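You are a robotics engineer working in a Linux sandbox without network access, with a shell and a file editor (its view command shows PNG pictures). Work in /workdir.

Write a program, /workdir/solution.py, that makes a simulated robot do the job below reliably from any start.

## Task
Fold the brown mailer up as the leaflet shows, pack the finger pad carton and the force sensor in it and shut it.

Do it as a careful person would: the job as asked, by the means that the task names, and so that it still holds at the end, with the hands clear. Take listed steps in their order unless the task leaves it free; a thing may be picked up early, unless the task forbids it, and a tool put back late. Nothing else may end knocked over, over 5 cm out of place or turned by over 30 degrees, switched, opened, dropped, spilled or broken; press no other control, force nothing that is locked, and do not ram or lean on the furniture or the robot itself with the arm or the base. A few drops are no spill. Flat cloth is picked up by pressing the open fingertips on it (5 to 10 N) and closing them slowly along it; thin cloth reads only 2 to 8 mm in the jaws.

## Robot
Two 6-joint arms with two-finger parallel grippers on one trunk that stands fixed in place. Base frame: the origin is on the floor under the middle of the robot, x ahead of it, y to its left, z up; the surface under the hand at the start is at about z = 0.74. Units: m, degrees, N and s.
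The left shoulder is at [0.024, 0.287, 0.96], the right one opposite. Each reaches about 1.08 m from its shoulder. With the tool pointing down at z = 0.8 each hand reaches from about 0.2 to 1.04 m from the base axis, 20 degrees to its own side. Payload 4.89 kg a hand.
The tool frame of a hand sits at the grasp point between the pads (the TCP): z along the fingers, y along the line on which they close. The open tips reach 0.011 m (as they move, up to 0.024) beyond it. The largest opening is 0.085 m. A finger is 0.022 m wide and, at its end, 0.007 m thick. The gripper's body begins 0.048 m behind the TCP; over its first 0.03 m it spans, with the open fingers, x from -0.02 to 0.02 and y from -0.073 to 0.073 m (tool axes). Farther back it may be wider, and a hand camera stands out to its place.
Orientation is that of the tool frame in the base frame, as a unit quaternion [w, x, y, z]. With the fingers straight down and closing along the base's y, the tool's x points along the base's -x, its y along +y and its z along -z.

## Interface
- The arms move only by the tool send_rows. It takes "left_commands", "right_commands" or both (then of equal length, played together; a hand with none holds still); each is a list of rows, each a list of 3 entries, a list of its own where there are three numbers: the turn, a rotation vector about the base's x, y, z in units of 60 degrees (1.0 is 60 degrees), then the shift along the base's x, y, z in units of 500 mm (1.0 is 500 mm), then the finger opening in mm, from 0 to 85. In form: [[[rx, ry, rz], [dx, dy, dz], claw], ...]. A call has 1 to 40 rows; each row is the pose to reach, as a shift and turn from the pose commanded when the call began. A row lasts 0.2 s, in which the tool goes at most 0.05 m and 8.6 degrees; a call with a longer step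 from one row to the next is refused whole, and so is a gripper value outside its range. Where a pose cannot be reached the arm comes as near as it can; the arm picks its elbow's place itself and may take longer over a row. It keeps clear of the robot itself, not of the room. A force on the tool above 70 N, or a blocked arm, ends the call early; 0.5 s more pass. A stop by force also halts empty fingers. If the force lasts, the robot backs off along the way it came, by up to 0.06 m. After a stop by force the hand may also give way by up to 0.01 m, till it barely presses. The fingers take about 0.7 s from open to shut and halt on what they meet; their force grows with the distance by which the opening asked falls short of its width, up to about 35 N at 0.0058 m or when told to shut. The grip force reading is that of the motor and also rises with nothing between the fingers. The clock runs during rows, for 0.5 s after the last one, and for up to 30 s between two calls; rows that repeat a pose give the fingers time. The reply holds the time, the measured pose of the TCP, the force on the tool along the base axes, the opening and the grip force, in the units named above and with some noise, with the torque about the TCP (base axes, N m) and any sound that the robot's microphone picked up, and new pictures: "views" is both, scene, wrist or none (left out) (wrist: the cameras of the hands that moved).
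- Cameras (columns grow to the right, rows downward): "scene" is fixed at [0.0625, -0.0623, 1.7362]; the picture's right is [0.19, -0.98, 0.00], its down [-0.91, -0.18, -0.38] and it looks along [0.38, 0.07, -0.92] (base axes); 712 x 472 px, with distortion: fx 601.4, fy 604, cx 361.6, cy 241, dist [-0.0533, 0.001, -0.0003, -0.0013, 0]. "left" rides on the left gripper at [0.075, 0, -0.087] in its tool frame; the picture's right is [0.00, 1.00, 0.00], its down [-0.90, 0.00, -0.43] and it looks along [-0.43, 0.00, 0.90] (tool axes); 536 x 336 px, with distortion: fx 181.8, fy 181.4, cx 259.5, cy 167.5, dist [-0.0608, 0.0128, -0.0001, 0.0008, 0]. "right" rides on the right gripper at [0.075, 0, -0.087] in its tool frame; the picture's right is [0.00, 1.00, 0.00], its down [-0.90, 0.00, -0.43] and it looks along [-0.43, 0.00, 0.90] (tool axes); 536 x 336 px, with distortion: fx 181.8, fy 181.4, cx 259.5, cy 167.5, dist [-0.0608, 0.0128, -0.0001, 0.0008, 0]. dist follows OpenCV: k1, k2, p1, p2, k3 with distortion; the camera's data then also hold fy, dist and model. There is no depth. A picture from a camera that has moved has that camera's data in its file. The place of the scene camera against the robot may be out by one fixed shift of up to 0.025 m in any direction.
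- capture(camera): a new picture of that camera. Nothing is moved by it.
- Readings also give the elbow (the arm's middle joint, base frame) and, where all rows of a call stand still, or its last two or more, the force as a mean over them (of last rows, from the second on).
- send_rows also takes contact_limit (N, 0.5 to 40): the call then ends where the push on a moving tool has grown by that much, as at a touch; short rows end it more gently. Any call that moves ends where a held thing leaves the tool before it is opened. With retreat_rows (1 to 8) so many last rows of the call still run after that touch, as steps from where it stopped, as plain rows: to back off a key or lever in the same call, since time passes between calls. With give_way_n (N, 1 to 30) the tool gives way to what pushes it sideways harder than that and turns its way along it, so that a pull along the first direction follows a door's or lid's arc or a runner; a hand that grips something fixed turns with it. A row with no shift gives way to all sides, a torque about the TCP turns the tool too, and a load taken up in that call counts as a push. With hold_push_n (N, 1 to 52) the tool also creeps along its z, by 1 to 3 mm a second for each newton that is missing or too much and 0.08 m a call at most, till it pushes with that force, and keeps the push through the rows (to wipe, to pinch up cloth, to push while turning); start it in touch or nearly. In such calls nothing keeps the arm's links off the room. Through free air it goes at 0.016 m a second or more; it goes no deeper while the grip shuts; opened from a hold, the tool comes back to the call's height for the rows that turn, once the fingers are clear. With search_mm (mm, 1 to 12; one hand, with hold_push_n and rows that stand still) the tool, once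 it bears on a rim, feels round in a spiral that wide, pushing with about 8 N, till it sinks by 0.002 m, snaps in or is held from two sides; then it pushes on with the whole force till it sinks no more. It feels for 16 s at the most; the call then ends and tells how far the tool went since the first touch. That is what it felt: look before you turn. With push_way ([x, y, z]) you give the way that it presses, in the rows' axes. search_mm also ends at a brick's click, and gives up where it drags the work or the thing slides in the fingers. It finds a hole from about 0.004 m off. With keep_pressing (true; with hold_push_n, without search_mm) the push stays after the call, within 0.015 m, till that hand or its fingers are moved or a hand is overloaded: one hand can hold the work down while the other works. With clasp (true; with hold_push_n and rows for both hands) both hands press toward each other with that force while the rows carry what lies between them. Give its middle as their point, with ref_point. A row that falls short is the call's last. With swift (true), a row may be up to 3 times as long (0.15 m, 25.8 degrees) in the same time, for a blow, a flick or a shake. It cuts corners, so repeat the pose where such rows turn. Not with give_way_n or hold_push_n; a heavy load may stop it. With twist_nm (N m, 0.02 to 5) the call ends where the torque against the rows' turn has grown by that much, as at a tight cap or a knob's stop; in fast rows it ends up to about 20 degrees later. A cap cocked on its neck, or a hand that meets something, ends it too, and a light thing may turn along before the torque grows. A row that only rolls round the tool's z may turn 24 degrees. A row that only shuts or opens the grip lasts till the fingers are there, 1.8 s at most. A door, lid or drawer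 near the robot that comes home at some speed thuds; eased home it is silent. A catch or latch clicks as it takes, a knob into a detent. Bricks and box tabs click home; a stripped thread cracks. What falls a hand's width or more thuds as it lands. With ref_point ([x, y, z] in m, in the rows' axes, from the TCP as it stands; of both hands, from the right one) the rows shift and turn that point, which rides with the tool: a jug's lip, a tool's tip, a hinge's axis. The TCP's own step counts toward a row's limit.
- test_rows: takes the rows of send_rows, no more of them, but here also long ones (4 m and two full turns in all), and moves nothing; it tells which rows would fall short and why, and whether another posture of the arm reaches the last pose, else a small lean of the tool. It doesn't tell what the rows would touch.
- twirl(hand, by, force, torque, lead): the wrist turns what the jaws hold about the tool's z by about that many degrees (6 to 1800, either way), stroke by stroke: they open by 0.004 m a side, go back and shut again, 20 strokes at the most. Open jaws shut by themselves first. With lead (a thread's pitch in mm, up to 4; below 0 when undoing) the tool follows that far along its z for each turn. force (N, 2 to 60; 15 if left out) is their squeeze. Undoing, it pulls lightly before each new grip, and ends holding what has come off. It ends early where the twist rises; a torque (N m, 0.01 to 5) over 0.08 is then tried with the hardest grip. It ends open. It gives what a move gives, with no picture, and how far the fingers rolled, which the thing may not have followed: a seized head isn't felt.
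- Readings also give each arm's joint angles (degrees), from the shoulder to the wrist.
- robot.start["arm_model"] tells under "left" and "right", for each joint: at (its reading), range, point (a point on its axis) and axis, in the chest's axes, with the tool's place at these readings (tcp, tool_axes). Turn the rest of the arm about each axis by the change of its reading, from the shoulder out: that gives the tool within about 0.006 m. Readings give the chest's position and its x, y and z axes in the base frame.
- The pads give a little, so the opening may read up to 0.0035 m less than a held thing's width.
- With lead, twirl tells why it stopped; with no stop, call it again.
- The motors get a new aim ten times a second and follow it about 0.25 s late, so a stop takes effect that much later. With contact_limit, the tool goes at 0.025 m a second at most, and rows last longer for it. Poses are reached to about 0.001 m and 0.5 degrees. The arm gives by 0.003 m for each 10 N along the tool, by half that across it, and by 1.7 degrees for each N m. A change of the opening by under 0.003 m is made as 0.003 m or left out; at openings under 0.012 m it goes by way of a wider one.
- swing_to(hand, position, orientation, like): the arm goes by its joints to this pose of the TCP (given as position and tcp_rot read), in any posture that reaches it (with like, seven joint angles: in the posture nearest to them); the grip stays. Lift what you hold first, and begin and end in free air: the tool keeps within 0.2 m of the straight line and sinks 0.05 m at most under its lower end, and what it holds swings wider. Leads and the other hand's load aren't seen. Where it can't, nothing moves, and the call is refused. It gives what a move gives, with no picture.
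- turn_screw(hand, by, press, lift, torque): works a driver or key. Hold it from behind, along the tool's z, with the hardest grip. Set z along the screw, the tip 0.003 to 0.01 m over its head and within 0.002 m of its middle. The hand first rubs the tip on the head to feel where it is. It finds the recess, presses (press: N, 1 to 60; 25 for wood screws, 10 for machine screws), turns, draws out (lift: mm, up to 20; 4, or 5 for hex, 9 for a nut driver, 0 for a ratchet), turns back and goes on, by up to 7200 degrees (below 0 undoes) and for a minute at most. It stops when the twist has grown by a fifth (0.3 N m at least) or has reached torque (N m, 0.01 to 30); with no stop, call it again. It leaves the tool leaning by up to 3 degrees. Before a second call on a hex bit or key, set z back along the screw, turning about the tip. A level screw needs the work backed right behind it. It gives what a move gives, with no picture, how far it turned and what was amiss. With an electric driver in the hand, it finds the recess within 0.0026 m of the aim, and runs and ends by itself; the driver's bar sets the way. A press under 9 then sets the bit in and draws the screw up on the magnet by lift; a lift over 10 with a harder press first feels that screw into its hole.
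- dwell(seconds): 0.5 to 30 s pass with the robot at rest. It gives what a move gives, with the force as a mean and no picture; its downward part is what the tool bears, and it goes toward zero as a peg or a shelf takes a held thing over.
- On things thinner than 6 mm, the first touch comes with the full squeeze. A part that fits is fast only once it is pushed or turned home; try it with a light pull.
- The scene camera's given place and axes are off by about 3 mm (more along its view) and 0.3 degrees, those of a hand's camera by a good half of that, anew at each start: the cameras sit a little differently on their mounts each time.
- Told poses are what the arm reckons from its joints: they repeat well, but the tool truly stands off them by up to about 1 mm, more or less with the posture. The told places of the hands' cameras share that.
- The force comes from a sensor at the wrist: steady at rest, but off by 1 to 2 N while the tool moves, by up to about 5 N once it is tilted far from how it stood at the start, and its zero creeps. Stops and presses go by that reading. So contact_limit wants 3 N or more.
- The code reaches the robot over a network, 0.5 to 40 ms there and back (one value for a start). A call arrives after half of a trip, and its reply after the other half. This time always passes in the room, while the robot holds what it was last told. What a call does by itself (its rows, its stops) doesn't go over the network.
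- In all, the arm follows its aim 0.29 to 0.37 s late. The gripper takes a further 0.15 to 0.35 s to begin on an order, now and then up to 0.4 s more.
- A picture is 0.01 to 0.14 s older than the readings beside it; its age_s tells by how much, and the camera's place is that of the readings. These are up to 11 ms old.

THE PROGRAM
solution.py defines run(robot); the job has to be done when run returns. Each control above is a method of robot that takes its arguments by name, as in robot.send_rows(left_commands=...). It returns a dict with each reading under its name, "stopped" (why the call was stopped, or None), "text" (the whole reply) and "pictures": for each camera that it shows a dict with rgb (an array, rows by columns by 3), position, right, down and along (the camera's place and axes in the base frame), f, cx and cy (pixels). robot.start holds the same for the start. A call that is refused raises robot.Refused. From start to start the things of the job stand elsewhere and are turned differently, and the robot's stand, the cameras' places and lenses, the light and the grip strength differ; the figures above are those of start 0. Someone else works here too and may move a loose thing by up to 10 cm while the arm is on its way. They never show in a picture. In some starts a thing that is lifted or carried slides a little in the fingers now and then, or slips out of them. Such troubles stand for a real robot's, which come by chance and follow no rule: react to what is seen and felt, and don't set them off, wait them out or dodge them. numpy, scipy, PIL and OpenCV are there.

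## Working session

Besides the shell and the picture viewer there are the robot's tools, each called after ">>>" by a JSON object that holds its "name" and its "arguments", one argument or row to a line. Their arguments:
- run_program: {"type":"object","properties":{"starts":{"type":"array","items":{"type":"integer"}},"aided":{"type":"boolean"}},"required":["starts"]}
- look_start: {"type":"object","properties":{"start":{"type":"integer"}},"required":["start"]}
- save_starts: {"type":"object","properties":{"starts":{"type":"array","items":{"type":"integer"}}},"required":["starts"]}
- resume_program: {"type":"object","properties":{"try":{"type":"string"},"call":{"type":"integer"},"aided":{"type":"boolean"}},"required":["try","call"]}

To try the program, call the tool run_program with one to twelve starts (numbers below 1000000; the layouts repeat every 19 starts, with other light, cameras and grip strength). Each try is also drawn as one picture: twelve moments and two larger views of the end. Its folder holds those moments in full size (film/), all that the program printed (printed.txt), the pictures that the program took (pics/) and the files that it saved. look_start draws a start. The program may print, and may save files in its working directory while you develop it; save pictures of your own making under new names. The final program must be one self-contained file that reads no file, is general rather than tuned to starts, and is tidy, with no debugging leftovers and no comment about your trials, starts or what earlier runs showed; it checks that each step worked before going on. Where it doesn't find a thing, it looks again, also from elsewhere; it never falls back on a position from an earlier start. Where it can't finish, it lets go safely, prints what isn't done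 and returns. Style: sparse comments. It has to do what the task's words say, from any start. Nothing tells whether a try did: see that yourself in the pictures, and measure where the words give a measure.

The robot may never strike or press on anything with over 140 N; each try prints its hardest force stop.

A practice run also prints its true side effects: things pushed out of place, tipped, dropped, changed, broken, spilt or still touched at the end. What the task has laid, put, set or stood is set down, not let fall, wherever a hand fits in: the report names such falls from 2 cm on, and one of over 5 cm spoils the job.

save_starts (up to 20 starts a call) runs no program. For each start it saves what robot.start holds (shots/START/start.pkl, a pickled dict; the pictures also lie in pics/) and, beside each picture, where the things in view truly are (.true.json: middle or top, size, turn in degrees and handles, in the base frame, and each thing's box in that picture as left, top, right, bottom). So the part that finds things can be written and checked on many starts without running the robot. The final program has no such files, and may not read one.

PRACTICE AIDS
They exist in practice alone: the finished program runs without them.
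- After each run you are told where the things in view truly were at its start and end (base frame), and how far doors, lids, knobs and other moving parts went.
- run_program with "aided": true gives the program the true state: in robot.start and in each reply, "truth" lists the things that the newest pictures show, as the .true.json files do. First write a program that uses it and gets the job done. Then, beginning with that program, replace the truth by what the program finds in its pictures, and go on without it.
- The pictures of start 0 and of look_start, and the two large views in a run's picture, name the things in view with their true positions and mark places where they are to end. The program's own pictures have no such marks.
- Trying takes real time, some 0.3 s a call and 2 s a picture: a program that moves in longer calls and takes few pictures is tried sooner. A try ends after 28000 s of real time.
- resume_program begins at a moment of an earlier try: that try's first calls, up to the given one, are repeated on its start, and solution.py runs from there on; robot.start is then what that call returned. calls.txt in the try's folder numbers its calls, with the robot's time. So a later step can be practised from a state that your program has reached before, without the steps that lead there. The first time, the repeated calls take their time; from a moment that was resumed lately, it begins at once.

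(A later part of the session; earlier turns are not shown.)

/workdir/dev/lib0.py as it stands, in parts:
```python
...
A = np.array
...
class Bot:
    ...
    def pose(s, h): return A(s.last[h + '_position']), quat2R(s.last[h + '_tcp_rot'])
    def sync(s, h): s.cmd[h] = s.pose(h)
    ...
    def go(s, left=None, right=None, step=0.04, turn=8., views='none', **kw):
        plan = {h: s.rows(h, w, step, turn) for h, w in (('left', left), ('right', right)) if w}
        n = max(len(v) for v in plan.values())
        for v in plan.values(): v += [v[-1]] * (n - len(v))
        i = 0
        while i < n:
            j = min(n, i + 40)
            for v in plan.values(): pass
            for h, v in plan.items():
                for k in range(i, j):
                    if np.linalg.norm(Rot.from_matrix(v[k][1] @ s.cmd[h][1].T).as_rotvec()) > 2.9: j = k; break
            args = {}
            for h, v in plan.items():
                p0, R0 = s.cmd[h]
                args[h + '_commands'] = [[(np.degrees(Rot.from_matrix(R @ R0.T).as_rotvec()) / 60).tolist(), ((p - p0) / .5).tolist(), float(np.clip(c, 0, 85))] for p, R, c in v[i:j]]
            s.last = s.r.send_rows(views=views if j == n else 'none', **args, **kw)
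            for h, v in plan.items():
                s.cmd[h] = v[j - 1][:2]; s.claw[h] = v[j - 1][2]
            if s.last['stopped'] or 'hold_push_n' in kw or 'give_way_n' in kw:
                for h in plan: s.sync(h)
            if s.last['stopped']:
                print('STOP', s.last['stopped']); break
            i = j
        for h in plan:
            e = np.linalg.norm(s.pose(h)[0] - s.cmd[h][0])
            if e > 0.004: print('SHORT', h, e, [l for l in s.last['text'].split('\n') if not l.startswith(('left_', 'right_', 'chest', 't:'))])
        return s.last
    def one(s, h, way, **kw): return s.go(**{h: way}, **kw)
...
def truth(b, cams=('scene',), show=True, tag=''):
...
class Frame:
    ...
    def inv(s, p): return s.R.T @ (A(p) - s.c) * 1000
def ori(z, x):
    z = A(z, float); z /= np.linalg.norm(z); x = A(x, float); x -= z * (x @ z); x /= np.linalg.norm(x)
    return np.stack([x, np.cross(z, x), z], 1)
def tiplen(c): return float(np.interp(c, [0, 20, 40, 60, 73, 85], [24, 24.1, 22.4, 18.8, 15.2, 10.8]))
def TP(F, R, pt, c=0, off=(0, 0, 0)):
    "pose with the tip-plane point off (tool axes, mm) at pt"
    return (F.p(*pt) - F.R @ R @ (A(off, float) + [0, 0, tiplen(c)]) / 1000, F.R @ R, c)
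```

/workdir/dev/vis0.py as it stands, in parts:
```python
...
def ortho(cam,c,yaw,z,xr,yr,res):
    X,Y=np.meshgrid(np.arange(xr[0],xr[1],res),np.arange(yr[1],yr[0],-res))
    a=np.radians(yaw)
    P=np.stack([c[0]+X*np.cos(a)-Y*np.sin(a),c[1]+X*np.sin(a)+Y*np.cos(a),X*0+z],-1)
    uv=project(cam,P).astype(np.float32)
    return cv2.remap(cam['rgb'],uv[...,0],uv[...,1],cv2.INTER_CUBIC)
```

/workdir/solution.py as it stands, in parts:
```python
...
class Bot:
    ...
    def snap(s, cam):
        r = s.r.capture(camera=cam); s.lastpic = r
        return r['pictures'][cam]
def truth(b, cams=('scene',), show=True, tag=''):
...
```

>>> {"name": "resume_program", "arguments": {
  "try": "006_start0",
  "call": 5,
  "aided": true
}}

```text
start 0: the program ran to its end; ended at 36 s after 34 calls; force stops 0; side effects: spares mailer is still touched; picture: runs/007_start0/film.png
truly, at the start (base frame, m): brown mailer middle [0.385, -0.017, 0.741], turned -104.0 degrees; finger pad carton middle [0.449, -0.263, 0.749], turned -13.0 degrees; brown mailer inside top [0.389, -0.018, 0.743], turned -104.0 degrees; force sensor middle [0.269, 0.245, 0.749], turned 85.0 degrees; brown mailer left back ear middle [0.485, 0.072, 0.741], turned to 0.0 degrees (shut 90.0, open 0.0); brown mailer left lid wing middle [0.559, 0.049, 0.741], turned to 0.0 degrees (shut 90.0, open 0.0); brown mailer left inner wall middle [0.43, 0.172, 0.741], turned to -0.0 degrees (shut 90.0, open 0.0); brown mailer left wall top middle [0.422, 0.139, 0.741], turned to -0.0 degrees (shut 90.0, open 0.0); brown mailer left outer wall middle [0.414, 0.105, 0.741], turned to -0.0 degrees (shut 90.0, open 0.0); brown mailer right lid wing middle [0.509, -0.155, 0.741], turned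 to 0.0 degrees (shut 90.0, open 0.0); leaflet middle [0.805, 0.055, 0.873], turned -94.0 degrees; brown mailer tuck flap middle [0.606, -0.07, 0.741], turned to -0.0 degrees (shut 90.0, open 0.0); brown mailer back wall middle [0.461, -0.035, 0.741], turned to -0.0 degrees (shut 90.0, open 0.0); brown mailer lid middle [0.535, -0.053, 0.741], turned to -0.0 degrees (shut 90.0, open 0.0); brown mailer left front ear middle [0.336, 0.108, 0.741], turned to -0.0 degrees (shut 90.0, open 0.0); brown mailer right back ear middle [0.433, -0.142, 0.741], turned to 0.0 degrees (shut 90.0, open 0.0)
truly, at the end (base frame, m): brown mailer middle [0.385, -0.016, 0.741], turned -104.0 degrees; finger pad carton middle [0.449, -0.263, 0.749], turned -13.0 degrees; brown mailer inside top [0.389, -0.017, 0.743], turned -104.0 degrees; force sensor middle [0.269, 0.245, 0.749], turned 85.0 degrees; brown mailer back wall middle [0.461, -0.035, 0.741], turned to 0.0 degrees (shut 90.0, open 0.0); brown mailer front wall middle [0.31, 0.002, 0.742], turned to -0.0 degrees (shut 90.0, open 0.0); brown mailer left front ear middle [0.337, 0.109, 0.742], turned to 0.0 degrees (shut 90.0, open 0.0); brown mailer left back ear middle [0.486, 0.073, 0.742], turned to 0.0 degrees (shut 90.0, open 0.0); brown mailer lid middle [0.536, -0.053, 0.742], turned to -0.0 degrees (shut 90.0, open 0.0); brown mailer left outer wall middle [0.415, 0.105, 0.742], turned to 0.0 degrees (shut 90.0, open 0.0); brown mailer right back ear middle [0.434, -0.141, 0.742], turned to 0.0 degrees (shut 90.0, open 0.0); brown mailer right front ear middle [0.285, -0.105, 0.742], turned to -0.0 degrees (shut 90.0, open 0.0); brown mailer left lid wing middle [0.56, 0.049, 0.742], turned to 0.0 degrees (shut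 90.0, open 0.0); brown mailer right outer wall middle [0.356, -0.138, 0.742], turned to 0.0 degrees (shut 90.0, open 0.0); brown mailer left wall top middle [0.423, 0.139, 0.742], turned to -0.0 degrees (shut 90.0, open 0.0); brown mailer right wall top middle [0.348, -0.172, 0.742], turned to -0.0 degrees (shut 90.0, open 0.0)
truly, parts that move: brown mailer left back ear turns from 90 (shut) to 0 (open) degrees: 0 at the start, 0 to 0 on the way, 0 at the end; brown mailer left lid wing turns from 90 (shut) to 0 (open) degrees: 0 at the start, 0 to 0 on the way, 0 at the end; brown mailer left inner wall turns from 90 (shut) to 0 (open) degrees: -0 at the start, -0 to -0 on the way, -0 at the end; brown mailer left wall top turns from 90 (shut) to 0 (open) degrees: -0 at the start, -0 to -0 on the way, -0 at the end; brown mailer left outer wall turns from 90 (shut) to 0 (open) degrees: -0 at the start, -0 to -0 on the way, 0 at the end; brown mailer right lid wing turns from 90 (shut) to 0 (open) degrees: 0 at the start, 0 to 0 on the way, -0 at the end; brown mailer tuck flap turns from 90 (shut) to 0 (open) degrees: -0 at the start, -0 to -0 on the way, -0 at the end; brown mailer back wall turns from 90 (shut) to 0 (open) degrees: -0 at the start, -0 to -0 on the way, 0 at the end
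-110 [ -24.6 -109.8    2. ] [-0.8 -0.9 -0.1] -0.0
-109 [ -24.9 -109.2    2.4] [-0.1 -0.3  1.5] -0.0
-108 [ -25.  -109.     2.4] [ 0.4 -2.   3.2] -0.0
-107 [ -25.2 -107.5    3.3] [ 0.3 -2.5  5.2] -0.0
1 [ -25.3 -107.3    3.5] [ 0.1 -2.1  3. ] -0.0
2 [ -25.4 -106.6    3.7] [-0.5 -0.6  0.2] -0.0
4 [ -24.9 -106.1    5.8] [-0.7 -0.4 -0.3] -0.0
6 [ -25.4 -105.7    7.6] [-0.6 -0.6  0. ] -0.0
9 [ -24.7 -105.    10.5] [-0.5 -0.4 -0.1] -0.0
14 [ -25.3 -103.7   15.3] [-0.6 -0.8 -0.1] -0.0
20 [ -24.6 -101.5   21.7] [-0.5 -0.1 -0.3] -0.0
```

```bash
cd /workdir; cat > dev/e3.py <<'E'
def run(robot):
    b = Bot(robot)
    F = Frame([0.385, -0.016], -104)
    O = 50
    def setup(tilt):
        s, c = np.sin(np.radians(tilt)), np.cos(np.radians(tilt))
        return ori([0, s, -c], [-1, 0, 0])
    Rl = setup(2)
    sg = -np.sign(Rl[1, 1])
    def L(y, z): return TP(F, Rl, (-25, y, z), O, (0, sg * O / 2, 0))
    def cur():
        p, R = b.pose('left'); return F.inv(p + R @ A([0, sg * O / 2, tiplen(O)]) / 1000)
    def st(tag):
        r = robot.dwell(seconds=0.5)
        th = truth(b, ('left',), False)
        print(tag, cur().round(1), (F.R.T @ A(r['left_contact_force'])).round(1), th.get('front wall', {}).get('now'))
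    Rl = setup(2)
    b.go(left=[L(-120, 6)])
    b.go(left=[L(-120, -3)], step=0.002, contact_limit=3)
    st('table')
    z0 = cur()[2] + .1
    b.go(left=[L(-112, z0)], step=0.002)
    for y in (-110, -109, -108, -107):
        b.go(left=[L(y, z0)], step=0.001)
        st(y)
    y0 = -107
    for dz in (1, 2, 4, 6, 9, 14, 20):
        b.go(left=[L(y0 + 63 - np.sqrt(63 ** 2 - dz ** 2) + dz * .1, z0 + dz)], step=0.001)
        st(dz)
E
cat dev/lib0.py dev/e3.py > solution.py
```

```text
(no output)
```

>>> {"name": "resume_program", "arguments": {
  "try": "006_start0",
  "call": 5,
  "aided": true
}}

```text
start 0: the program ran to its end; ended at 40 s after 38 calls; force stops 0; side effects: spares mailer is still touched; picture: runs/008_start0/film.png
truly, at the start (base frame, m): brown mailer middle [0.385, -0.017, 0.741], turned -104.0 degrees; finger pad carton middle [0.449, -0.263, 0.749], turned -13.0 degrees; brown mailer inside top [0.389, -0.018, 0.743], turned -104.0 degrees; force sensor middle [0.269, 0.245, 0.749], turned 85.0 degrees; brown mailer left back ear middle [0.485, 0.072, 0.741], turned to 0.0 degrees (shut 90.0, open 0.0); brown mailer left lid wing middle [0.559, 0.049, 0.741], turned to 0.0 degrees (shut 90.0, open 0.0); brown mailer left inner wall middle [0.43, 0.172, 0.741], turned to -0.0 degrees (shut 90.0, open 0.0); brown mailer left wall top middle [0.422, 0.139, 0.741], turned to -0.0 degrees (shut 90.0, open 0.0); brown mailer left outer wall middle [0.414, 0.105, 0.741], turned to -0.0 degrees (shut 90.0, open 0.0); brown mailer right lid wing middle [0.509, -0.155, 0.741], turned to 0.0 degrees (shut 90.0, open 0.0); leaflet middle [0.805, 0.055, 0.873], turned -94.0 degrees; brown mailer tuck flap middle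 [0.606, -0.07, 0.741], turned to -0.0 degrees (shut 90.0, open 0.0); brown mailer back wall middle [0.461, -0.035, 0.741], turned to -0.0 degrees (shut 90.0, open 0.0); brown mailer lid middle [0.535, -0.053, 0.741], turned to -0.0 degrees (shut 90.0, open 0.0); brown mailer left front ear middle [0.336, 0.108, 0.741], turned to -0.0 degrees (shut 90.0, open 0.0); brown mailer right back ear middle [0.433, -0.142, 0.741], turned to 0.0 degrees (shut 90.0, open 0.0)
truly, at the end (base frame, m): brown mailer middle [0.385, -0.016, 0.741], turned -104.0 degrees; finger pad carton middle [0.449, -0.263, 0.749], turned -13.0 degrees; brown mailer inside top [0.389, -0.017, 0.743], turned -104.0 degrees; force sensor middle [0.269, 0.245, 0.749], turned 85.0 degrees; brown mailer back wall middle [0.461, -0.035, 0.741], turned to 0.0 degrees (shut 90.0, open 0.0); brown mailer front wall middle [0.31, 0.002, 0.742], turned to -0.0 degrees (shut 90.0, open 0.0); brown mailer left front ear middle [0.337, 0.109, 0.742], turned to 0.0 degrees (shut 90.0, open 0.0); brown mailer left back ear middle [0.486, 0.073, 0.742], turned to 0.0 degrees (shut 90.0, open 0.0); brown mailer lid middle [0.536, -0.053, 0.742], turned to -0.0 degrees (shut 90.0, open 0.0); brown mailer left outer wall middle [0.415, 0.105, 0.742], turned to 0.0 degrees (shut 90.0, open 0.0); brown mailer right back ear middle [0.434, -0.141, 0.742], turned to 0.0 degrees (shut 90.0, open 0.0); brown mailer right front ear middle [0.285, -0.105, 0.742], turned to -0.0 degrees (shut 90.0, open 0.0); brown mailer left lid wing middle [0.56, 0.049, 0.742], turned to 0.0 degrees (shut 90.0, open 0.0); brown mailer right outer wall middle [0.356, -0.138, 0.742], turned to 0.0 degrees (shut 90.0, open 0.0); brown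 mailer left wall top middle [0.423, 0.139, 0.742], turned to -0.0 degrees (shut 90.0, open 0.0); brown mailer right wall top middle [0.348, -0.172, 0.742], turned to -0.0 degrees (shut 90.0, open 0.0)
truly, parts that move: brown mailer left back ear turns from 90 (shut) to 0 (open) degrees: 0 at the start, 0 to 0 on the way, 0 at the end; brown mailer left lid wing turns from 90 (shut) to 0 (open) degrees: 0 at the start, 0 to 0 on the way, 0 at the end; brown mailer left inner wall turns from 90 (shut) to 0 (open) degrees: -0 at the start, -0 to -0 on the way, -0 at the end; brown mailer left wall top turns from 90 (shut) to 0 (open) degrees: -0 at the start, -0 to -0 on the way, -0 at the end; brown mailer left outer wall turns from 90 (shut) to 0 (open) degrees: -0 at the start, -0 to -0 on the way, 0 at the end; brown mailer right lid wing turns from 90 (shut) to 0 (open) degrees: 0 at the start, 0 to 0 on the way, -0 at the end; brown mailer tuck flap turns from 90 (shut) to 0 (open) degrees: -0 at the start, -0 to -0 on the way, -0 at the end; brown mailer back wall turns from 90 (shut) to 0 (open) degrees: -0 at the start, -0 to -0 on the way, 0 at the end
STOP stopped in row 5 (left hand): the force on the tool changed by as much as was asked; the commanded pose now lies on the row's line, as far along as the tool got
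table [ -24.4 -120.1    1.6] [-0.4 -0.4  0.9] -0.0
-110 [ -25.6 -109.8    1.5] [ 0.5 -0.7 -0.2] -0.0
-109 [ -25.  -108.8    2.2] [ 1.6 -0.7  2.6] -0.0
-108 [ -25.4 -108.6    2.7] [ 1.3 -1.7  3.3] -0.0
-107 [ -25.4 -107.5    3.1] [-0.2 -2.6  4.2] -0.0
1 [ -25.5 -107.2    3.2] [ 1.  -1.8  3.1] -0.0
2 [ -26.2 -106.6    3.4] [-0.2 -0.8  0.8] -0.0
4 [ -25.7 -106.1    5.2] [-0.   0.2  0.3] -0.0
6 [ -25.9 -105.4    7.4] [ 0.  -0.2  0. ] -0.0
9 [ -25.4 -105.1   11. ] [-0.3  0.  -0.3] -0.0
14 [ -25.6 -103.1   15.4] [-0.3  0.1 -0.2] -0.0
20 [ -25.5 -101.1   21.6] [-0.3  0.  -0.5] -0.0
```

```bash
cd /workdir; cat > dev/e3.py <<'E'
def run(robot):
    b = Bot(robot)
    F = Frame([0.385, -0.016], -104)
    def test(name, tilt, xdir, O, off):
        s, c = np.sin(np.radians(tilt)), np.cos(np.radians(tilt))
        Rl = ori([0, s, -c], xdir)
        off = Rl.T @ A([0, c, s]) * off
        def L(y, z): return TP(F, Rl, (-25, y, z), O, off)
        def cur():
            p, R = b.pose('left'); return F.inv(p + R @ (off + [0, 0, tiplen(O)]) / 1000)
        def st(tag, pic=True):
            r = robot.dwell(seconds=0.5)
            th = truth(b, ('left',), False) if pic else {}
            a = th.get('front wall', {}).get('now')
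            print(name, tag, cur().round(1), (F.R.T @ A(r['left_contact_force'])).round(1), a)
            return a
        b.go(left=[(b.cmd['left'][0] + [0, 0, .02], None), L(-125, 30), L(-118, 6)])
        b.go(left=[L(-118, -3)], step=0.002, contact_limit=3)
        st('table', False)
        z0 = cur()[2] - .2
        b.go(left=[L(-112, z0)], step=0.002)
        for y in (-110, -109, -108, -107):
            b.go(left=[L(y, z0)], step=0.001)
            st(y, False)
        y0 = -107
        for dz in (1, 2, 4, 8, 16):
            b.go(left=[L(y0 + 63 - np.sqrt(63 ** 2 - dz ** 2) + dz * .1, z0 + dz)], step=0.001)
            a = st(dz)
        b.go(left=[L(-125, 20)])
        a = st('rel')
        return a and a > 5
    test('pad', 5, [-1, 0, 0], 60, -30) or test('side', 0, [0, -1, 0], 0, 11) or test('back', 5, [-1, 0, 0], 0, 7)
E
cat dev/lib0.py dev/e3.py > solution.py
```

```text
(no output)
```

>>> {"name": "resume_program", "arguments": {
  "try": "006_start0",
  "call": 5,
  "aided": true
}}

```text
start 0: the program ran to its end; ended at 97 s after 90 calls; force stops 0; side effects: spares mailer is still touched; picture: runs/009_start0/film.png
truly, at the start (base frame, m): brown mailer middle [0.385, -0.017, 0.741], turned -104.0 degrees; finger pad carton middle [0.449, -0.263, 0.749], turned -13.0 degrees; brown mailer inside top [0.389, -0.018, 0.743], turned -104.0 degrees; force sensor middle [0.269, 0.245, 0.749], turned 85.0 degrees; brown mailer left back ear middle [0.485, 0.072, 0.741], turned to 0.0 degrees (shut 90.0, open 0.0); brown mailer left lid wing middle [0.559, 0.049, 0.741], turned to 0.0 degrees (shut 90.0, open 0.0); brown mailer left inner wall middle [0.43, 0.172, 0.741], turned to -0.0 degrees (shut 90.0, open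 0.0); brown mailer left wall top middle [0.422, 0.139, 0.741], turned to -0.0 degrees (shut 90.0, open 0.0); brown mailer left outer wall middle [0.414, 0.105, 0.741], turned to -0.0 degrees (shut 90.0, open 0.0); brown mailer right lid wing middle [0.509, -0.155, 0.741], turned to 0.0 degrees (shut 90.0, open 0.0); leaflet middle [0.805, 0.055, 0.873], turned -94.0 degrees; brown mailer tuck flap middle [0.606, -0.07, 0.741], turned to -0.0 degrees (shut 90.0, open 0.0); brown mailer back wall middle [0.461, -0.035, 0.741], turned to -0.0 degrees (shut 90.0, open 0.0); brown mailer lid middle [0.535, -0.053, 0.741], turned to -0.0 degrees (shut 90.0, open 0.0); brown mailer left front ear middle [0.336, 0.108, 0.741], turned to -0.0 degrees (shut 90.0, open 0.0); brown mailer right back ear middle [0.433, -0.142, 0.741], turned to 0.0 degrees (shut 90.0, open 0.0)
truly, at the end (base frame, m): brown mailer middle [0.387, -0.017, 0.741], turned -104.0 degrees; finger pad carton middle [0.449, -0.263, 0.749], turned -13.0 degrees; brown mailer inside top [0.391, -0.017, 0.743], turned -104.0 degrees; force sensor middle [0.269, 0.245, 0.749], turned 85.0 degrees; brown mailer back wall middle [0.463, -0.035, 0.742], turned to 0.4 degrees (shut 90.0, open 0.0); brown mailer front wall middle [0.312, 0.002, 0.742], turned to -0.0 degrees (shut 90.0, open 0.0); brown mailer left back ear middle [0.488, 0.072, 0.742], turned to 0.1 degrees (shut 90.0, open 0.0); brown mailer left front ear middle [0.34, 0.109, 0.742], turned to -0.0 degrees (shut 90.0, open 0.0); brown mailer lid middle [0.537, -0.054, 0.742], turned to 0.2 degrees (shut 90.0, open 0.0); brown mailer left outer wall middle [0.417, 0.105, 0.742], turned to 0.3 degrees (shut 90.0, open 0.0); brown mailer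 right back ear middle [0.435, -0.142, 0.742], turned to 0.1 degrees (shut 90.0, open 0.0); brown mailer left lid wing middle [0.562, 0.048, 0.742], turned to -0.0 degrees (shut 90.0, open 0.0); brown mailer right outer wall middle [0.357, -0.138, 0.742], turned to 0.2 degrees (shut 90.0, open 0.0); brown mailer right front ear middle [0.286, -0.105, 0.742], turned to -0.0 degrees (shut 90.0, open 0.0); brown mailer left wall top middle [0.426, 0.139, 0.742], turned to -0.0 degrees (shut 90.0, open 0.0); brown mailer right lid wing middle [0.511, -0.155, 0.742], turned to -0.0 degrees (shut 90.0, open 0.0)
truly, parts that move: brown mailer left back ear turns from 90 (shut) to 0 (open) degrees: 0 at the start, 0 to 0.1 on the way, 0.1 at the end; brown mailer left lid wing turns from 90 (shut) to 0 (open) degrees: 0 at the start, 0 to 0 on the way, -0 at the end; brown mailer left inner wall turns from 90 (shut) to 0 (open) degrees: -0 at the start, -0 to -0 on the way, -0 at the end; brown mailer left wall top turns from 90 (shut) to 0 (open) degrees: -0 at the start, -0 to -0 on the way, -0 at the end; brown mailer left outer wall turns from 90 (shut) to 0 (open) degrees: -0 at the start, -0 to 0.3 on the way, 0.3 at the end; brown mailer right lid wing turns from 90 (shut) to 0 (open) degrees: 0 at the start, 0 to 0 on the way, -0 at the end; brown mailer tuck flap turns from 90 (shut) to 0 (open) degrees: -0 at the start, -0 to -0 on the way, -0 at the end; brown mailer back wall turns from 90 (shut) to 0 (open) degrees: -0 at the start, -0 to 2.2 on the way, 0.4 at the end
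STOP stopped in row 5 (left hand): the force on the tool changed by as much as was asked; the commanded pose now lies on the row's line, as far along as the tool got
pad table [ -24.8 -118.     0.6] [-0.3  0.4  0.4] None
pad -110 [ -24.9 -109.8    0.3] [ 1.5 -0.9  2.6] None
pad -109 [ -25.4 -109.4    0.3] [-0.2 -0.8  0.1] None
pad -108 [ -25.2 -108.9    0.2] [-1.9 -3.1  2.3] None
pad -107 [ -25.1 -108.3    0.2] [-1.2 -5.2  0.4] None
pad 1 [ -25.1 -108.1    1. ] [-1.1 -5.9 -0.4] 0.6
pad 2 [ -25.  -107.9    1.3] [-1.  -5.9 -0.3] 1.1
pad 4 [ -25.3 -108.     3.7] [-0.8 -5.5 -0.8] 3.0
pad 8 [ -25.4 -107.6    7.4] [-0.8 -5.4 -1.2] 5.4
pad 16 [ -25.7 -105.7   14.4] [-1.6 -7.3 -1.1] 7.9
pad rel [ -25.5 -124.7   19.9] [-0.2  0.5 -0.1] -0.0
STOP stopped in row 5 (left hand): the force on the tool changed by as much as was asked; the commanded pose now lies on the row's line, as far along as the tool got
side table [ -25.2 -117.7   -0.1] [0.3 0.2 0.7] None
side -110 [ -24.4 -109.7    0. ] [-0.1 -0.2  0.7] None
side -109 [ -25.2 -109.3    0.3] [-0.  -0.3  0.6] None
side -108 [ -24.3 -108.1   -0.1] [-0.3 -0.2  2.5] None
side -107 [ -24.7 -107.8   -0.1] [-0.  -2.4  0.8] None
side 1 [ -25.  -107.8    0.6] [ 0.6 -2.9  0.5] 0.7
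side 2 [ -25.  -107.8    1.2] [-1.3 -3.3 -0.1] 1.2
side 4 [ -25.1 -107.6    2.6] [-1.3 -2.9 -0.5] 2.3
side 8 [ -24.8 -107.3    6.9] [ 0.  -5.1 -1.5] 5.4
side 16 [ -25.2 -106.3   13.8] [-0.8 -7.7 -1.6] 7.8
side rel [ -24.9 -124.3   20. ] [-0.1  0.1  0.5] -0.0
STOP stopped in row 5 (left hand): the force on the tool changed by as much as was asked; the commanded pose now lies on the row's line, as far along as the tool got
back table [ -25.2 -117.8    0.9] [-0.3 -0.2  0.4] None
back -110 [ -24.7 -110.3    0.9] [-0.1 -0.7  0.3] None
back -109 [ -24.9 -109.9    0.7] [ 0.5 -1.5  2.5] None
back -108 [ -24.8 -107.8    0.6] [-0.2 -0.8  0. ] None
back -107 [ -25.2 -107.5    1.1] [ 0.3 -0.7  0.1] None
back 1 [ -25.2 -107.4    1.1] [ 0.3 -0.3 -0.2] -0.0
back 2 [ -24.9 -107.4    1.9] [-0.3 -0.6  0. ] -0.0
back 4 [ -25.  -107.1    4.3] [ 0.3 -0.2  0. ] -0.0
back 8 [ -24.6 -106.2    8.4] [-0.3  0.   0. ] -0.0
back 16 [ -24.8 -103.4   16.7] [-0.4 -0.1 -0.2] -0.0
back rel [ -25.  -124.7   19.6] [-0.1 -0.1  0.1] -0.0
```

```bash
cd /workdir; grep -n capture runs/009_start0/calls.txt | head -8; cat > dev/e3.py <<'E'
def run(robot):
    b = Bot(robot)
    b.claw['left'] = 60
    F = Frame([0.386, -0.016], -104)
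    O = 60
    def L(y, z, tilt=5):
        s, c = np.sin(np.radians(tilt)), np.cos(np.radians(tilt))
        Rl = ori([0, s, -c], [-1, 0, 0])
        return TP(F, Rl, (-25, y, z), O, Rl.T @ A([0, c, s]) * -30)
    def st(tag):
        r = robot.dwell(seconds=0.5)
        th = truth(b, ('left',), False)
        print(tag, (F.R.T @ A(r['left_contact_force'])).round(1), th.get('front wall', {}).get('now'), th.get('back wall', {}).get('now'), th.get('brown mailer', {}).get('tilt'))
    b.go(left=[L(-101, 25, 5)], step=0.002)
    st('a')
    b.go(left=[L(-92, 32, 25)], step=0.002, turn=3)
    st('b')
    b.go(left=[L(-80, 32, 45)], step=0.004, turn=3)
    st('c')
    for y in (-70, -60, -48, -35):
        b.go(left=[L(y, 45, 50)], step=0.004, turn=3)
        st(y)
        b.go(left=[L(-100, 32, 50)], step=0.01, turn=3)
        st('rel')
    robot.dwell(seconds=20)
    st('later')
E
cat dev/lib0.py dev/e3.py > solution.py
```

```text
5:5 9.3 s capture
20:20 25.0 s capture
23:23 27.1 s capture
26:26 29.4 s capture
29:29 32.1 s capture
32:32 35.6 s capture
35:35 37.5 s capture
50:50 54.8 s capture
```

>>> {"name": "resume_program", "arguments": {
  "try": "009_start0",
  "call": 32,
  "aided": true
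}}

```text
start 0: the program ran to its end; ended at 94 s after 36 calls; force stops 0; side effects: spares mailer is still touched; picture: runs/010_start0/film.png
truly, at the start (base frame, m): brown mailer middle [0.385, -0.017, 0.741], turned -104.0 degrees; finger pad carton middle [0.449, -0.263, 0.749], turned -13.0 degrees; brown mailer inside top [0.389, -0.018, 0.743], turned -104.0 degrees; force sensor middle [0.269, 0.245, 0.749], turned 85.0 degrees; brown mailer left back ear middle [0.485, 0.072, 0.741], turned to 0.0 degrees (shut 90.0, open 0.0); brown mailer left lid wing middle [0.559, 0.049, 0.741], turned to 0.0 degrees (shut 90.0, open 0.0); brown mailer left inner wall middle [0.43, 0.172, 0.741], turned to -0.0 degrees (shut 90.0, open 0.0); brown mailer left wall top middle [0.422, 0.139, 0.741], turned to -0.0 degrees (shut 90.0, open 0.0); brown mailer left outer wall middle [0.414, 0.105, 0.741], turned to -0.0 degrees (shut 90.0, open 0.0); brown mailer right lid wing middle [0.509, -0.155, 0.741], turned to 0.0 degrees (shut 90.0, open 0.0); leaflet middle [0.805, 0.055, 0.873], turned -94.0 degrees; brown mailer tuck flap middle [0.606, -0.07, 0.741], turned to -0.0 degrees (shut 90.0, open 0.0); brown mailer back wall middle [0.461, -0.035, 0.741], turned to -0.0 degrees (shut 90.0, open 0.0); brown mailer lid middle [0.535, -0.053, 0.741], turned to -0.0 degrees (shut 90.0, open 0.0); brown mailer left front ear middle [0.336, 0.108, 0.741], turned to -0.0 degrees (shut 90.0, open 0.0); brown mailer right back ear middle [0.433, -0.142, 0.741], turned to 0.0 degrees (shut 90.0, open 0.0)
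truly, at the end (base frame, m): brown mailer middle [0.391, -0.018, 0.741], turned -104.0 degrees; finger pad carton middle [0.449, -0.263, 0.749], turned -13.0 degrees; brown mailer inside top [0.395, -0.019, 0.743], turned -104.0 degrees; force sensor middle [0.269, 0.245, 0.749], turned 85.0 degrees; brown mailer back wall middle [0.467, -0.037, 0.742], turned to 0.2 degrees (shut 90.0, open 0.0); brown mailer front wall middle [0.319, 0.0, 0.755], turned to 24.8 degrees (shut 90.0, open 0.0); brown mailer left front ear middle [0.346, 0.107, 0.754], turned to -0.0 degrees (shut 90.0, open 0.0); brown mailer left back ear middle [0.492, 0.071, 0.742], turned to 0.1 degrees (shut 90.0, open 0.0); brown mailer lid middle [0.541, -0.055, 0.742], turned to -0.1 degrees (shut 90.0, open 0.0); brown mailer left outer wall middle [0.421, 0.103, 0.742], turned to 0.7 degrees (shut 90.0, open 0.0); brown mailer right back ear middle [0.439, -0.143, 0.742], turned to 0.1 degrees (shut 90.0, open 0.0); brown mailer right outer wall middle [0.361, -0.139, 0.742], turned to 0.6 degrees (shut 90.0, open 0.0); brown mailer right front ear middle [0.294, -0.107, 0.754], turned to -0.0 degrees (shut 90.0, open 0.0); brown mailer left lid wing middle [0.566, 0.047, 0.742], turned to 0.0 degrees (shut 90.0, open 0.0); brown mailer left wall top middle [0.43, 0.137, 0.742], turned to -0.0 degrees (shut 90.0, open 0.0); brown mailer right lid wing middle [0.515, -0.157, 0.742], turned to -0.0 degrees (shut 90.0, open 0.0)
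truly, parts that move: brown mailer left back ear turns from 90 (shut) to 0 (open) degrees: 0 at the start, 0 to 0.1 on the way, 0.1 at the end; brown mailer left lid wing turns from 90 (shut) to 0 (open) degrees: 0 at the start, 0 to 0 on the way, 0 at the end; brown mailer left inner wall turns from 90 (shut) to 0 (open) degrees: -0 at the start, -0 to -0 on the way, -0 at the end; brown mailer left wall top turns from 90 (shut) to 0 (open) degrees: -0 at the start, -0 to -0 on the way, -0 at the end; brown mailer left outer wall turns from 90 (shut) to 0 (open) degrees: -0 at the start, -0 to 0.8 on the way, 0.7 at the end; brown mailer right lid wing turns from 90 (shut) to 0 (open) degrees: 0 at the start, 0 to 0 on the way, -0 at the end; brown mailer tuck flap turns from 90 (shut) to 0 (open) degrees: -0 at the start, -0 to -0 on the way, -0 at the end; brown mailer back wall turns from 90 (shut) to 0 (open) degrees: -0 at the start, -0 to 3.9 on the way, 0.2 at the end
a [ -2.5 -12.8   0.3] 14.3 3.8 4
b [ -3.2 -14.8   4.4] 32.5 0.4 0
SHORT left 0.00807436754349458 ["left joints allow a turn about the tool's z of: [110.0, -230.0]"]
c [ -4.  -27.   13.3] 34.4 0.2 0
-70 [-1.2 -1.6  0.5] 24.9 0.2 0
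rel [-1.7 -0.9  0.5] 24.9 0.2 0
-60 [-1.4 -2.  -0.3] 24.9 0.2 0
rel [-1.3 -1.6 -0.1] 24.9 0.2 0
-48 [-1.3 -1.4 -0.3] 24.9 0.2 0
rel [-1.2 -0.7  0. ] 24.9 0.2 0
-35 [-1.3 -2.1 -0.8] 24.9 0.2 0
rel [-1.5 -1.2  0.2] 24.9 0.2 0
later [-1.4 -1.1 -0.1] 24.8 0.2 0
```

```bash
cd /workdir; cat > dev/e3.py <<'E'
def run(robot):
    b = Bot(robot)
    F = Frame([0.391, -0.018], -104)
    def L(y, z, tilt=50):
        s, c = np.sin(np.radians(tilt)), np.cos(np.radians(tilt))
        Rl = ori([0, s, -c], [-1, 0, 0])
        return TP(F, Rl, (-55, y, z), 0, Rl.T @ A([0, c, s]) * 7)
    def arc(a, r=48):
        a = np.radians(a)
        return L(-46.4 - r * np.cos(a) - 1.5 * np.sin(a), 1.5 + r * np.sin(a) - 1.5 * np.cos(a))
    def st(tag):
        r = robot.dwell(seconds=0.5)
        th = truth(b, ('left',), False)
        print(tag, (F.R.T @ A(r['left_contact_force'])).round(1), th.get('front wall', {}).get('now'), th.get('back wall', {}).get('now'), th.get('brown mailer', {}).get('tilt'))
    b.go(left=[L(-130, 40), L(-130, 40), L(-120, 16), arc(20)], step=0.02)
    st('start')
    a0 = 20
    for a in (35, 50, 70, 90, 105, 120):
        b.go(left=[arc(x) for x in np.arange(a0, a + 1, 5)])
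        st(a)
        a0 = max(a - 40, 20)
        b.go(left=[arc(x) for x in np.arange(a, a0 - 1, -5)])
        st('rel')
    robot.dwell(seconds=20)
    st('later')
E
cat dev/lib0.py dev/e3.py > solution.py; tail -3 runs/010_start0/calls.txt
```

```text
66 92.6 s dwell
67 93.6 s dwell
68 93.6 s capture
```

>>> {"name": "resume_program", "arguments": {
  "try": "010_start0",
  "call": 65,
  "aided": true
}}

```text
start 0: the program ran to its end; ended at 138 s after 42 calls; force stops 0; side effects: spares mailer is still touched; picture: runs/011_start0/film.png
truly, at the start (base frame, m): brown mailer middle [0.385, -0.017, 0.741], turned -104.0 degrees; finger pad carton middle [0.449, -0.263, 0.749], turned -13.0 degrees; brown mailer inside top [0.389, -0.018, 0.743], turned -104.0 degrees; force sensor middle [0.269, 0.245, 0.749], turned 85.0 degrees; brown mailer left back ear middle [0.485, 0.072, 0.741], turned to 0.0 degrees (shut 90.0, open 0.0); brown mailer left lid wing middle [0.559, 0.049, 0.741], turned to 0.0 degrees (shut 90.0, open 0.0); brown mailer left inner wall middle [0.43, 0.172, 0.741], turned to -0.0 degrees (shut 90.0, open 0.0); brown mailer left wall top middle [0.422, 0.139, 0.741], turned to -0.0 degrees (shut 90.0, open 0.0); brown mailer left outer wall middle [0.414, 0.105, 0.741], turned to -0.0 degrees (shut 90.0, open 0.0); brown mailer right lid wing middle [0.509, -0.155, 0.741], turned to 0.0 degrees (shut 90.0, open 0.0); leaflet middle [0.805, 0.055, 0.873], turned -94.0 degrees; brown mailer tuck flap middle [0.606, -0.07, 0.741], turned to -0.0 degrees (shut 90.0, open 0.0); brown mailer back wall middle [0.461, -0.035, 0.741], turned to -0.0 degrees (shut 90.0, open 0.0); brown mailer lid middle [0.535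, -0.053, 0.741], turned to -0.0 degrees (shut 90.0, open 0.0); brown mailer left front ear middle [0.336, 0.108, 0.741], turned to -0.0 degrees (shut 90.0, open 0.0); brown mailer right back ear middle [0.433, -0.142, 0.741], turned to 0.0 degrees (shut 90.0, open 0.0)
truly, at the end (base frame, m): brown mailer middle [0.391, -0.018, 0.741], turned -104.0 degrees; brown mailer inside top [0.395, -0.019, 0.743], turned -104.0 degrees; force sensor middle [0.269, 0.245, 0.749], turned 85.0 degrees; brown mailer back wall middle [0.467, -0.036, 0.742], turned to 0.1 degrees (shut 90.0, open 0.0); brown mailer front wall middle [0.318, 0.0, 0.755], turned to 24.8 degrees (shut 90.0, open 0.0); brown mailer left front ear middle [0.346, 0.107, 0.754], turned to -0.0 degrees (shut 90.0, open 0.0); brown mailer left back ear middle [0.491, 0.071, 0.742], turned to 0.1 degrees (shut 90.0, open 0.0); brown mailer lid middle [0.541, -0.055, 0.742], turned to -0.1 degrees (shut 90.0, open 0.0); brown mailer left outer wall middle [0.421, 0.104, 0.742], turned to 0.7 degrees (shut 90.0, open 0.0); brown mailer right back ear middle [0.439, -0.143, 0.742], turned to 0.1 degrees (shut 90.0, open 0.0); brown mailer right outer wall middle [0.361, -0.139, 0.742], turned to 0.6 degrees (shut 90.0, open 0.0); brown mailer left lid wing middle [0.565, 0.047, 0.742], turned to -0.0 degrees (shut 90.0, open 0.0); brown mailer left wall top middle [0.429, 0.137, 0.742], turned to -0.0 degrees (shut 90.0, open 0.0); brown mailer right lid wing middle [0.515, -0.156, 0.742], turned to -0.0 degrees (shut 90.0, open 0.0); brown mailer right front ear middle [0.293, -0.107, 0.754], turned to -0.0 degrees (shut 90.0, open 0.0); brown mailer right wall top middle [0.353, -0.173, 0.742], turned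 to -0.0 degrees (shut 90.0, open 0.0)
truly, parts that move: brown mailer left back ear turns from 90 (shut) to 0 (open) degrees: 0 at the start, 0 to 0.1 on the way, 0.1 at the end; brown mailer left lid wing turns from 90 (shut) to 0 (open) degrees: 0 at the start, 0 to 0 on the way, -0 at the end; brown mailer left inner wall turns from 90 (shut) to 0 (open) degrees: -0 at the start, -0 to -0 on the way, -0 at the end; brown mailer left wall top turns from 90 (shut) to 0 (open) degrees: -0 at the start, -0 to -0 on the way, -0 at the end; brown mailer left outer wall turns from 90 (shut) to 0 (open) degrees: -0 at the start, -0 to 0.8 on the way, 0.7 at the end; brown mailer right lid wing turns from 90 (shut) to 0 (open) degrees: 0 at the start, 0 to 0 on the way, -0 at the end; brown mailer tuck flap turns from 90 (shut) to 0 (open) degrees: -0 at the start, -0 to -0 on the way, -0 at the end; brown mailer back wall turns from 90 (shut) to 0 (open) degrees: -0 at the start, -0 to 3.9 on the way, 0.1 at the end
SHORT left 0.03684376005763607 ["left hand out of reach, approached as far as the arm can: row 3 (row 3: the arm would meet the robot's body; short by 0.004 m and 0.0 degrees)", "left joints allow a turn about the tool's z of: [110.0, -40.0]"]
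start [-1.  -1.2 -0.2] 24.9 0.2 0
SHORT left 0.03707406483391889 ["left joints allow a turn about the tool's z of: [110.0, -60.0]"]
35 [-1.2 -1.9  0. ] 24.9 0.2 0
SHORT left 0.03754738977078573 ["left joints allow a turn about the tool's z of: [110.0, -40.0]"]
rel [-1.  -1.3  0.1] 24.9 0.2 0
SHORT left 0.03737069897047326 ["left joints allow a turn about the tool's z of: [110.0, -230.0]"]
50 [-1.4 -1.5  0.1] 24.9 0.2 0
SHORT left 0.037570094373883624 ["left joints allow a turn about the tool's z of: [110.0, -40.0]"]
rel [-1.5 -1.1 -0.3] 24.8 0.2 0
SHORT left 0.037262375962904104 ["left joints allow a turn about the tool's z of: [110.0, -230.0]"]
70 [-0.9 -1.8  0.1] 24.8 0.2 0
SHORT left 0.03710626615347624 ["left joints allow a turn about the tool's z of: [110.0, -50.0]"]
rel [-1.4 -1.3  0.1] 24.8 0.2 0
SHORT left 0.037100892569061794 ["left joints allow a turn about the tool's z of: [110.0, -230.0]"]
90 [-1.7 -2.1 -0.1] 24.8 0.2 0
SHORT left 0.0370885452106061 ["left joints allow a turn about the tool's z of: [110.0, -230.0]"]
rel [-1.4 -1.4  0. ] 24.8 0.2 0
SHORT left 0.03759821743926056 ["left joints allow a turn about the tool's z of: [110.0, -230.0]"]
105 [-1.1 -1.7 -0.1] 24.8 0.2 0
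SHORT left 0.037123210957819966 ["left joints allow a turn about the tool's z of: [110.0, -230.0]"]
rel [-1.  -1.2  0.3] 24.8 0.2 0
SHORT left 0.037050125180837466 ["left joints allow a turn about the tool's z of: [110.0, -240.0]"]
120 [-1.3 -1.8  0.1] 24.8 0.2 0
SHORT left 0.03747165179205354 ["left joints allow a turn about the tool's z of: [110.0, -230.0]"]
rel [-0.8 -0.9 -0.4] 24.8 0.2 0
later [-1.  -1.  -0.7] 24.8 0.1 0
```

```bash
cd /workdir; python3 - <<'E'
s=open('dev/lib0.py').read()
s=s.replace("""            if s.last['stopped'] or 'hold""","""            if 'out of reach' in s.last['text']:
                print('REACH', [l for l in s.last['text'].split('\\n') if 'out of reach' in l])
                for h in plan: s.sync(h)
            if s.last['stopped'] or 'hold""")
s=s.replace("print('STOP', s.last['stopped'])","print('STOP', s.last['stopped'][:70])")
s=s.replace("""print('SHORT', h, e, [l for l in s.last['text'].split('\\n') if not l.startswith(('left_', 'right_', 'chest', 't:'))])""","print('SHORT', h, round(e, 4))")
open('dev/lib0.py','w').write(s)
s=open('dev/e3.py').read()
s=s.replace('tilt=50','tilt=10')
s=s.replace("b.go(left=[L(-130, 40), L(-130, 40), L(-120, 16), arc(20)], step=0.02)","b.go(left=[L(-130, 60), L(-130, 60), L(-115, 8), L(-100, 8), L(-80, 10), arc(60, 40)], step=0.01)")
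s=s.replace("a0 = 20\n    for a in (35, 50, 70, 90, 105, 120)","a0 = 60\n    for a in (70, 90, 105, 120, 135)").replace("max(a - 40, 20)","max(a - 45, 45)")
open('dev/e3.py','w').write(s)
E
cat dev/lib0.py dev/e3.py > solution.py
```

```text
(no output)
```

>>> {"name": "resume_program", "arguments": {
  "try": "010_start0",
  "call": 65,
  "aided": true
}}

```text
start 0: the program ran to its end; ended at 136 s after 36 calls; force stops 0; side effects: spares mailer is still touched; spares mailer front is still touched; picture: runs/012_start0/film.png
truly, at the start (base frame, m): brown mailer middle [0.385, -0.017, 0.741], turned -104.0 degrees; finger pad carton middle [0.449, -0.263, 0.749], turned -13.0 degrees; brown mailer inside top [0.389, -0.018, 0.743], turned -104.0 degrees; force sensor middle [0.269, 0.245, 0.749], turned 85.0 degrees; brown mailer left back ear middle [0.485, 0.072, 0.741], turned to 0.0 degrees (shut 90.0, open 0.0); brown mailer left lid wing middle [0.559, 0.049, 0.741], turned to 0.0 degrees (shut 90.0, open 0.0); brown mailer left inner wall middle [0.43, 0.172, 0.741], turned to -0.0 degrees (shut 90.0, open 0.0); brown mailer left wall top middle [0.422, 0.139, 0.741], turned to -0.0 degrees (shut 90.0, open 0.0); brown mailer left outer wall middle [0.414, 0.105, 0.741], turned to -0.0 degrees (shut 90.0, open 0.0); brown mailer right lid wing middle [0.509, -0.155, 0.741], turned to 0.0 degrees (shut 90.0, open 0.0); leaflet middle [0.805, 0.055, 0.873], turned -94.0 degrees; brown mailer tuck flap middle [0.606, -0.07, 0.741], turned to -0.0 degrees (shut 90.0, open 0.0); brown mailer back wall middle [0.461, -0.035, 0.741], turned to -0.0 degrees (shut 90.0, open 0.0); brown mailer lid middle [0.535, -0.053,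 0.741], turned to -0.0 degrees (shut 90.0, open 0.0); brown mailer left front ear middle [0.336, 0.108, 0.741], turned to -0.0 degrees (shut 90.0, open 0.0); brown mailer right back ear middle [0.433, -0.142, 0.741], turned to 0.0 degrees (shut 90.0, open 0.0)
truly, at the end (base frame, m): brown mailer middle [0.391, -0.018, 0.741], turned -104.0 degrees; finger pad carton middle [0.449, -0.263, 0.749], turned -13.0 degrees; brown mailer inside top [0.395, -0.019, 0.743], turned -104.0 degrees; brown mailer back wall middle [0.467, -0.037, 0.742], turned to 0.4 degrees (shut 90.0, open 0.0); brown mailer front wall middle [0.348, -0.007, 0.773], turned to 92.9 degrees (shut 90.0, open 0.0); brown mailer left front ear middle [0.375, 0.1, 0.771], turned to -0.0 degrees (shut 90.0, open 0.0); brown mailer left back ear middle [0.493, 0.07, 0.742], turned to 0.1 degrees (shut 90.0, open 0.0); brown mailer left outer wall middle [0.422, 0.103, 0.742], turned to 0.3 degrees (shut 90.0, open 0.0); brown mailer lid middle [0.541, -0.056, 0.742], turned to -0.1 degrees (shut 90.0, open 0.0); brown mailer right back ear middle [0.438, -0.143, 0.742], turned to 0.1 degrees (shut 90.0, open 0.0); brown mailer left wall top middle [0.431, 0.137, 0.742], turned to -0.0 degrees (shut 90.0, open 0.0); brown mailer right outer wall middle [0.36, -0.139, 0.742], turned to 0.2 degrees (shut 90.0, open 0.0); brown mailer left lid wing middle [0.566, 0.046, 0.742], turned to 0.0 degrees (shut 90.0, open 0.0); brown mailer right front ear middle [0.321, -0.113, 0.771], turned to -0.0 degrees (shut 90.0, open 0.0); brown mailer left inner wall middle [0.439, 0.17, 0.742], turned to -0.0 degrees (shut 90.0, open 0.0); brown mailer right wall top middle [0.352, -0.173, 0.742], turned to -0.0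 degrees (shut 90.0, open 0.0)
truly, parts that move: brown mailer left back ear turns from 90 (shut) to 0 (open) degrees: 0 at the start, 0 to 0.1 on the way, 0.1 at the end; brown mailer left lid wing turns from 90 (shut) to 0 (open) degrees: 0 at the start, 0 to 0 on the way, 0 at the end; brown mailer left inner wall turns from 90 (shut) to 0 (open) degrees: -0 at the start, -0 to -0 on the way, -0 at the end; brown mailer left wall top turns from 90 (shut) to 0 (open) degrees: -0 at the start, -0 to -0 on the way, -0 at the end; brown mailer left outer wall turns from 90 (shut) to 0 (open) degrees: -0 at the start, -0 to 0.7 on the way, 0.3 at the end; brown mailer right lid wing turns from 90 (shut) to 0 (open) degrees: 0 at the start, 0 to 0 on the way, -0 at the end; brown mailer tuck flap turns from 90 (shut) to 0 (open) degrees: -0 at the start, -0 to -0 on the way, -0 at the end; brown mailer back wall turns from 90 (shut) to 0 (open) degrees: -0 at the start, -0 to 3.3 on the way, 0.4 at the end
start [ 0.1 -3.4 -1.8] 66.5 3.3 3
70 [-1.2 -3.1 -2.3] 71.9 3.1 3
rel [-0.1 -2.8  1.2] 58.1 0.4 0
90 [-1.1 -3.6 -1.4] 89.6 2.0 2
rel [-0.3 -0.9  0.7] 58.7 0.4 0
105 [ 0.5 -3.9 -1.3] 104.7 0.6 0
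rel [-0.  -1.2  0.6] 69.4 0.4 0
120 [ 0.2 -3.3  0.2] 117.3 0.4 0
rel [ 0.  -0.6 -0.5] 80.5 0.4 0
135 [ 1.  -2.5  2.5] 131.5 0.4 0
rel [-0.1 -0.8  0.1] 92.8 0.4 0
later [-0.6 -0.8  0. ] 92.9 0.4 0
```

```bash
cd /workdir
python3 - <<'E'
import pickle,cv2,numpy as np,sys
sys.path.insert(0,'dev'); from vis0 import *
ims=[]
for i in range(19):
    d=pickle.load(open(f'shots/{i}/start.pkl','rb'))
    o=ortho(d['pictures']['scene'],[0,0],-90,0.74,(-.6,.6),(0.15,0.95),0.003)[:,:,::-1].copy()
    for x in (0.2,0.3,0.7,0.8):
        v=int((0.95-x)/0.003); cv2.line(o,(0,v),(400,v),(255,0,0),1)
    cv2.line(o,(200,0),(200,300),(255,0,0),1)
    cv2.putText(o,str(i),(5,20),0,.7,(0,0,255),2); ims.append(o)
ims.append(o*0)
cv2.imwrite('v/t.png',np.vstack([np.hstack(ims[k:k+4]) for k in range(0,20,4)]))
E
```

```text
(no output)
```

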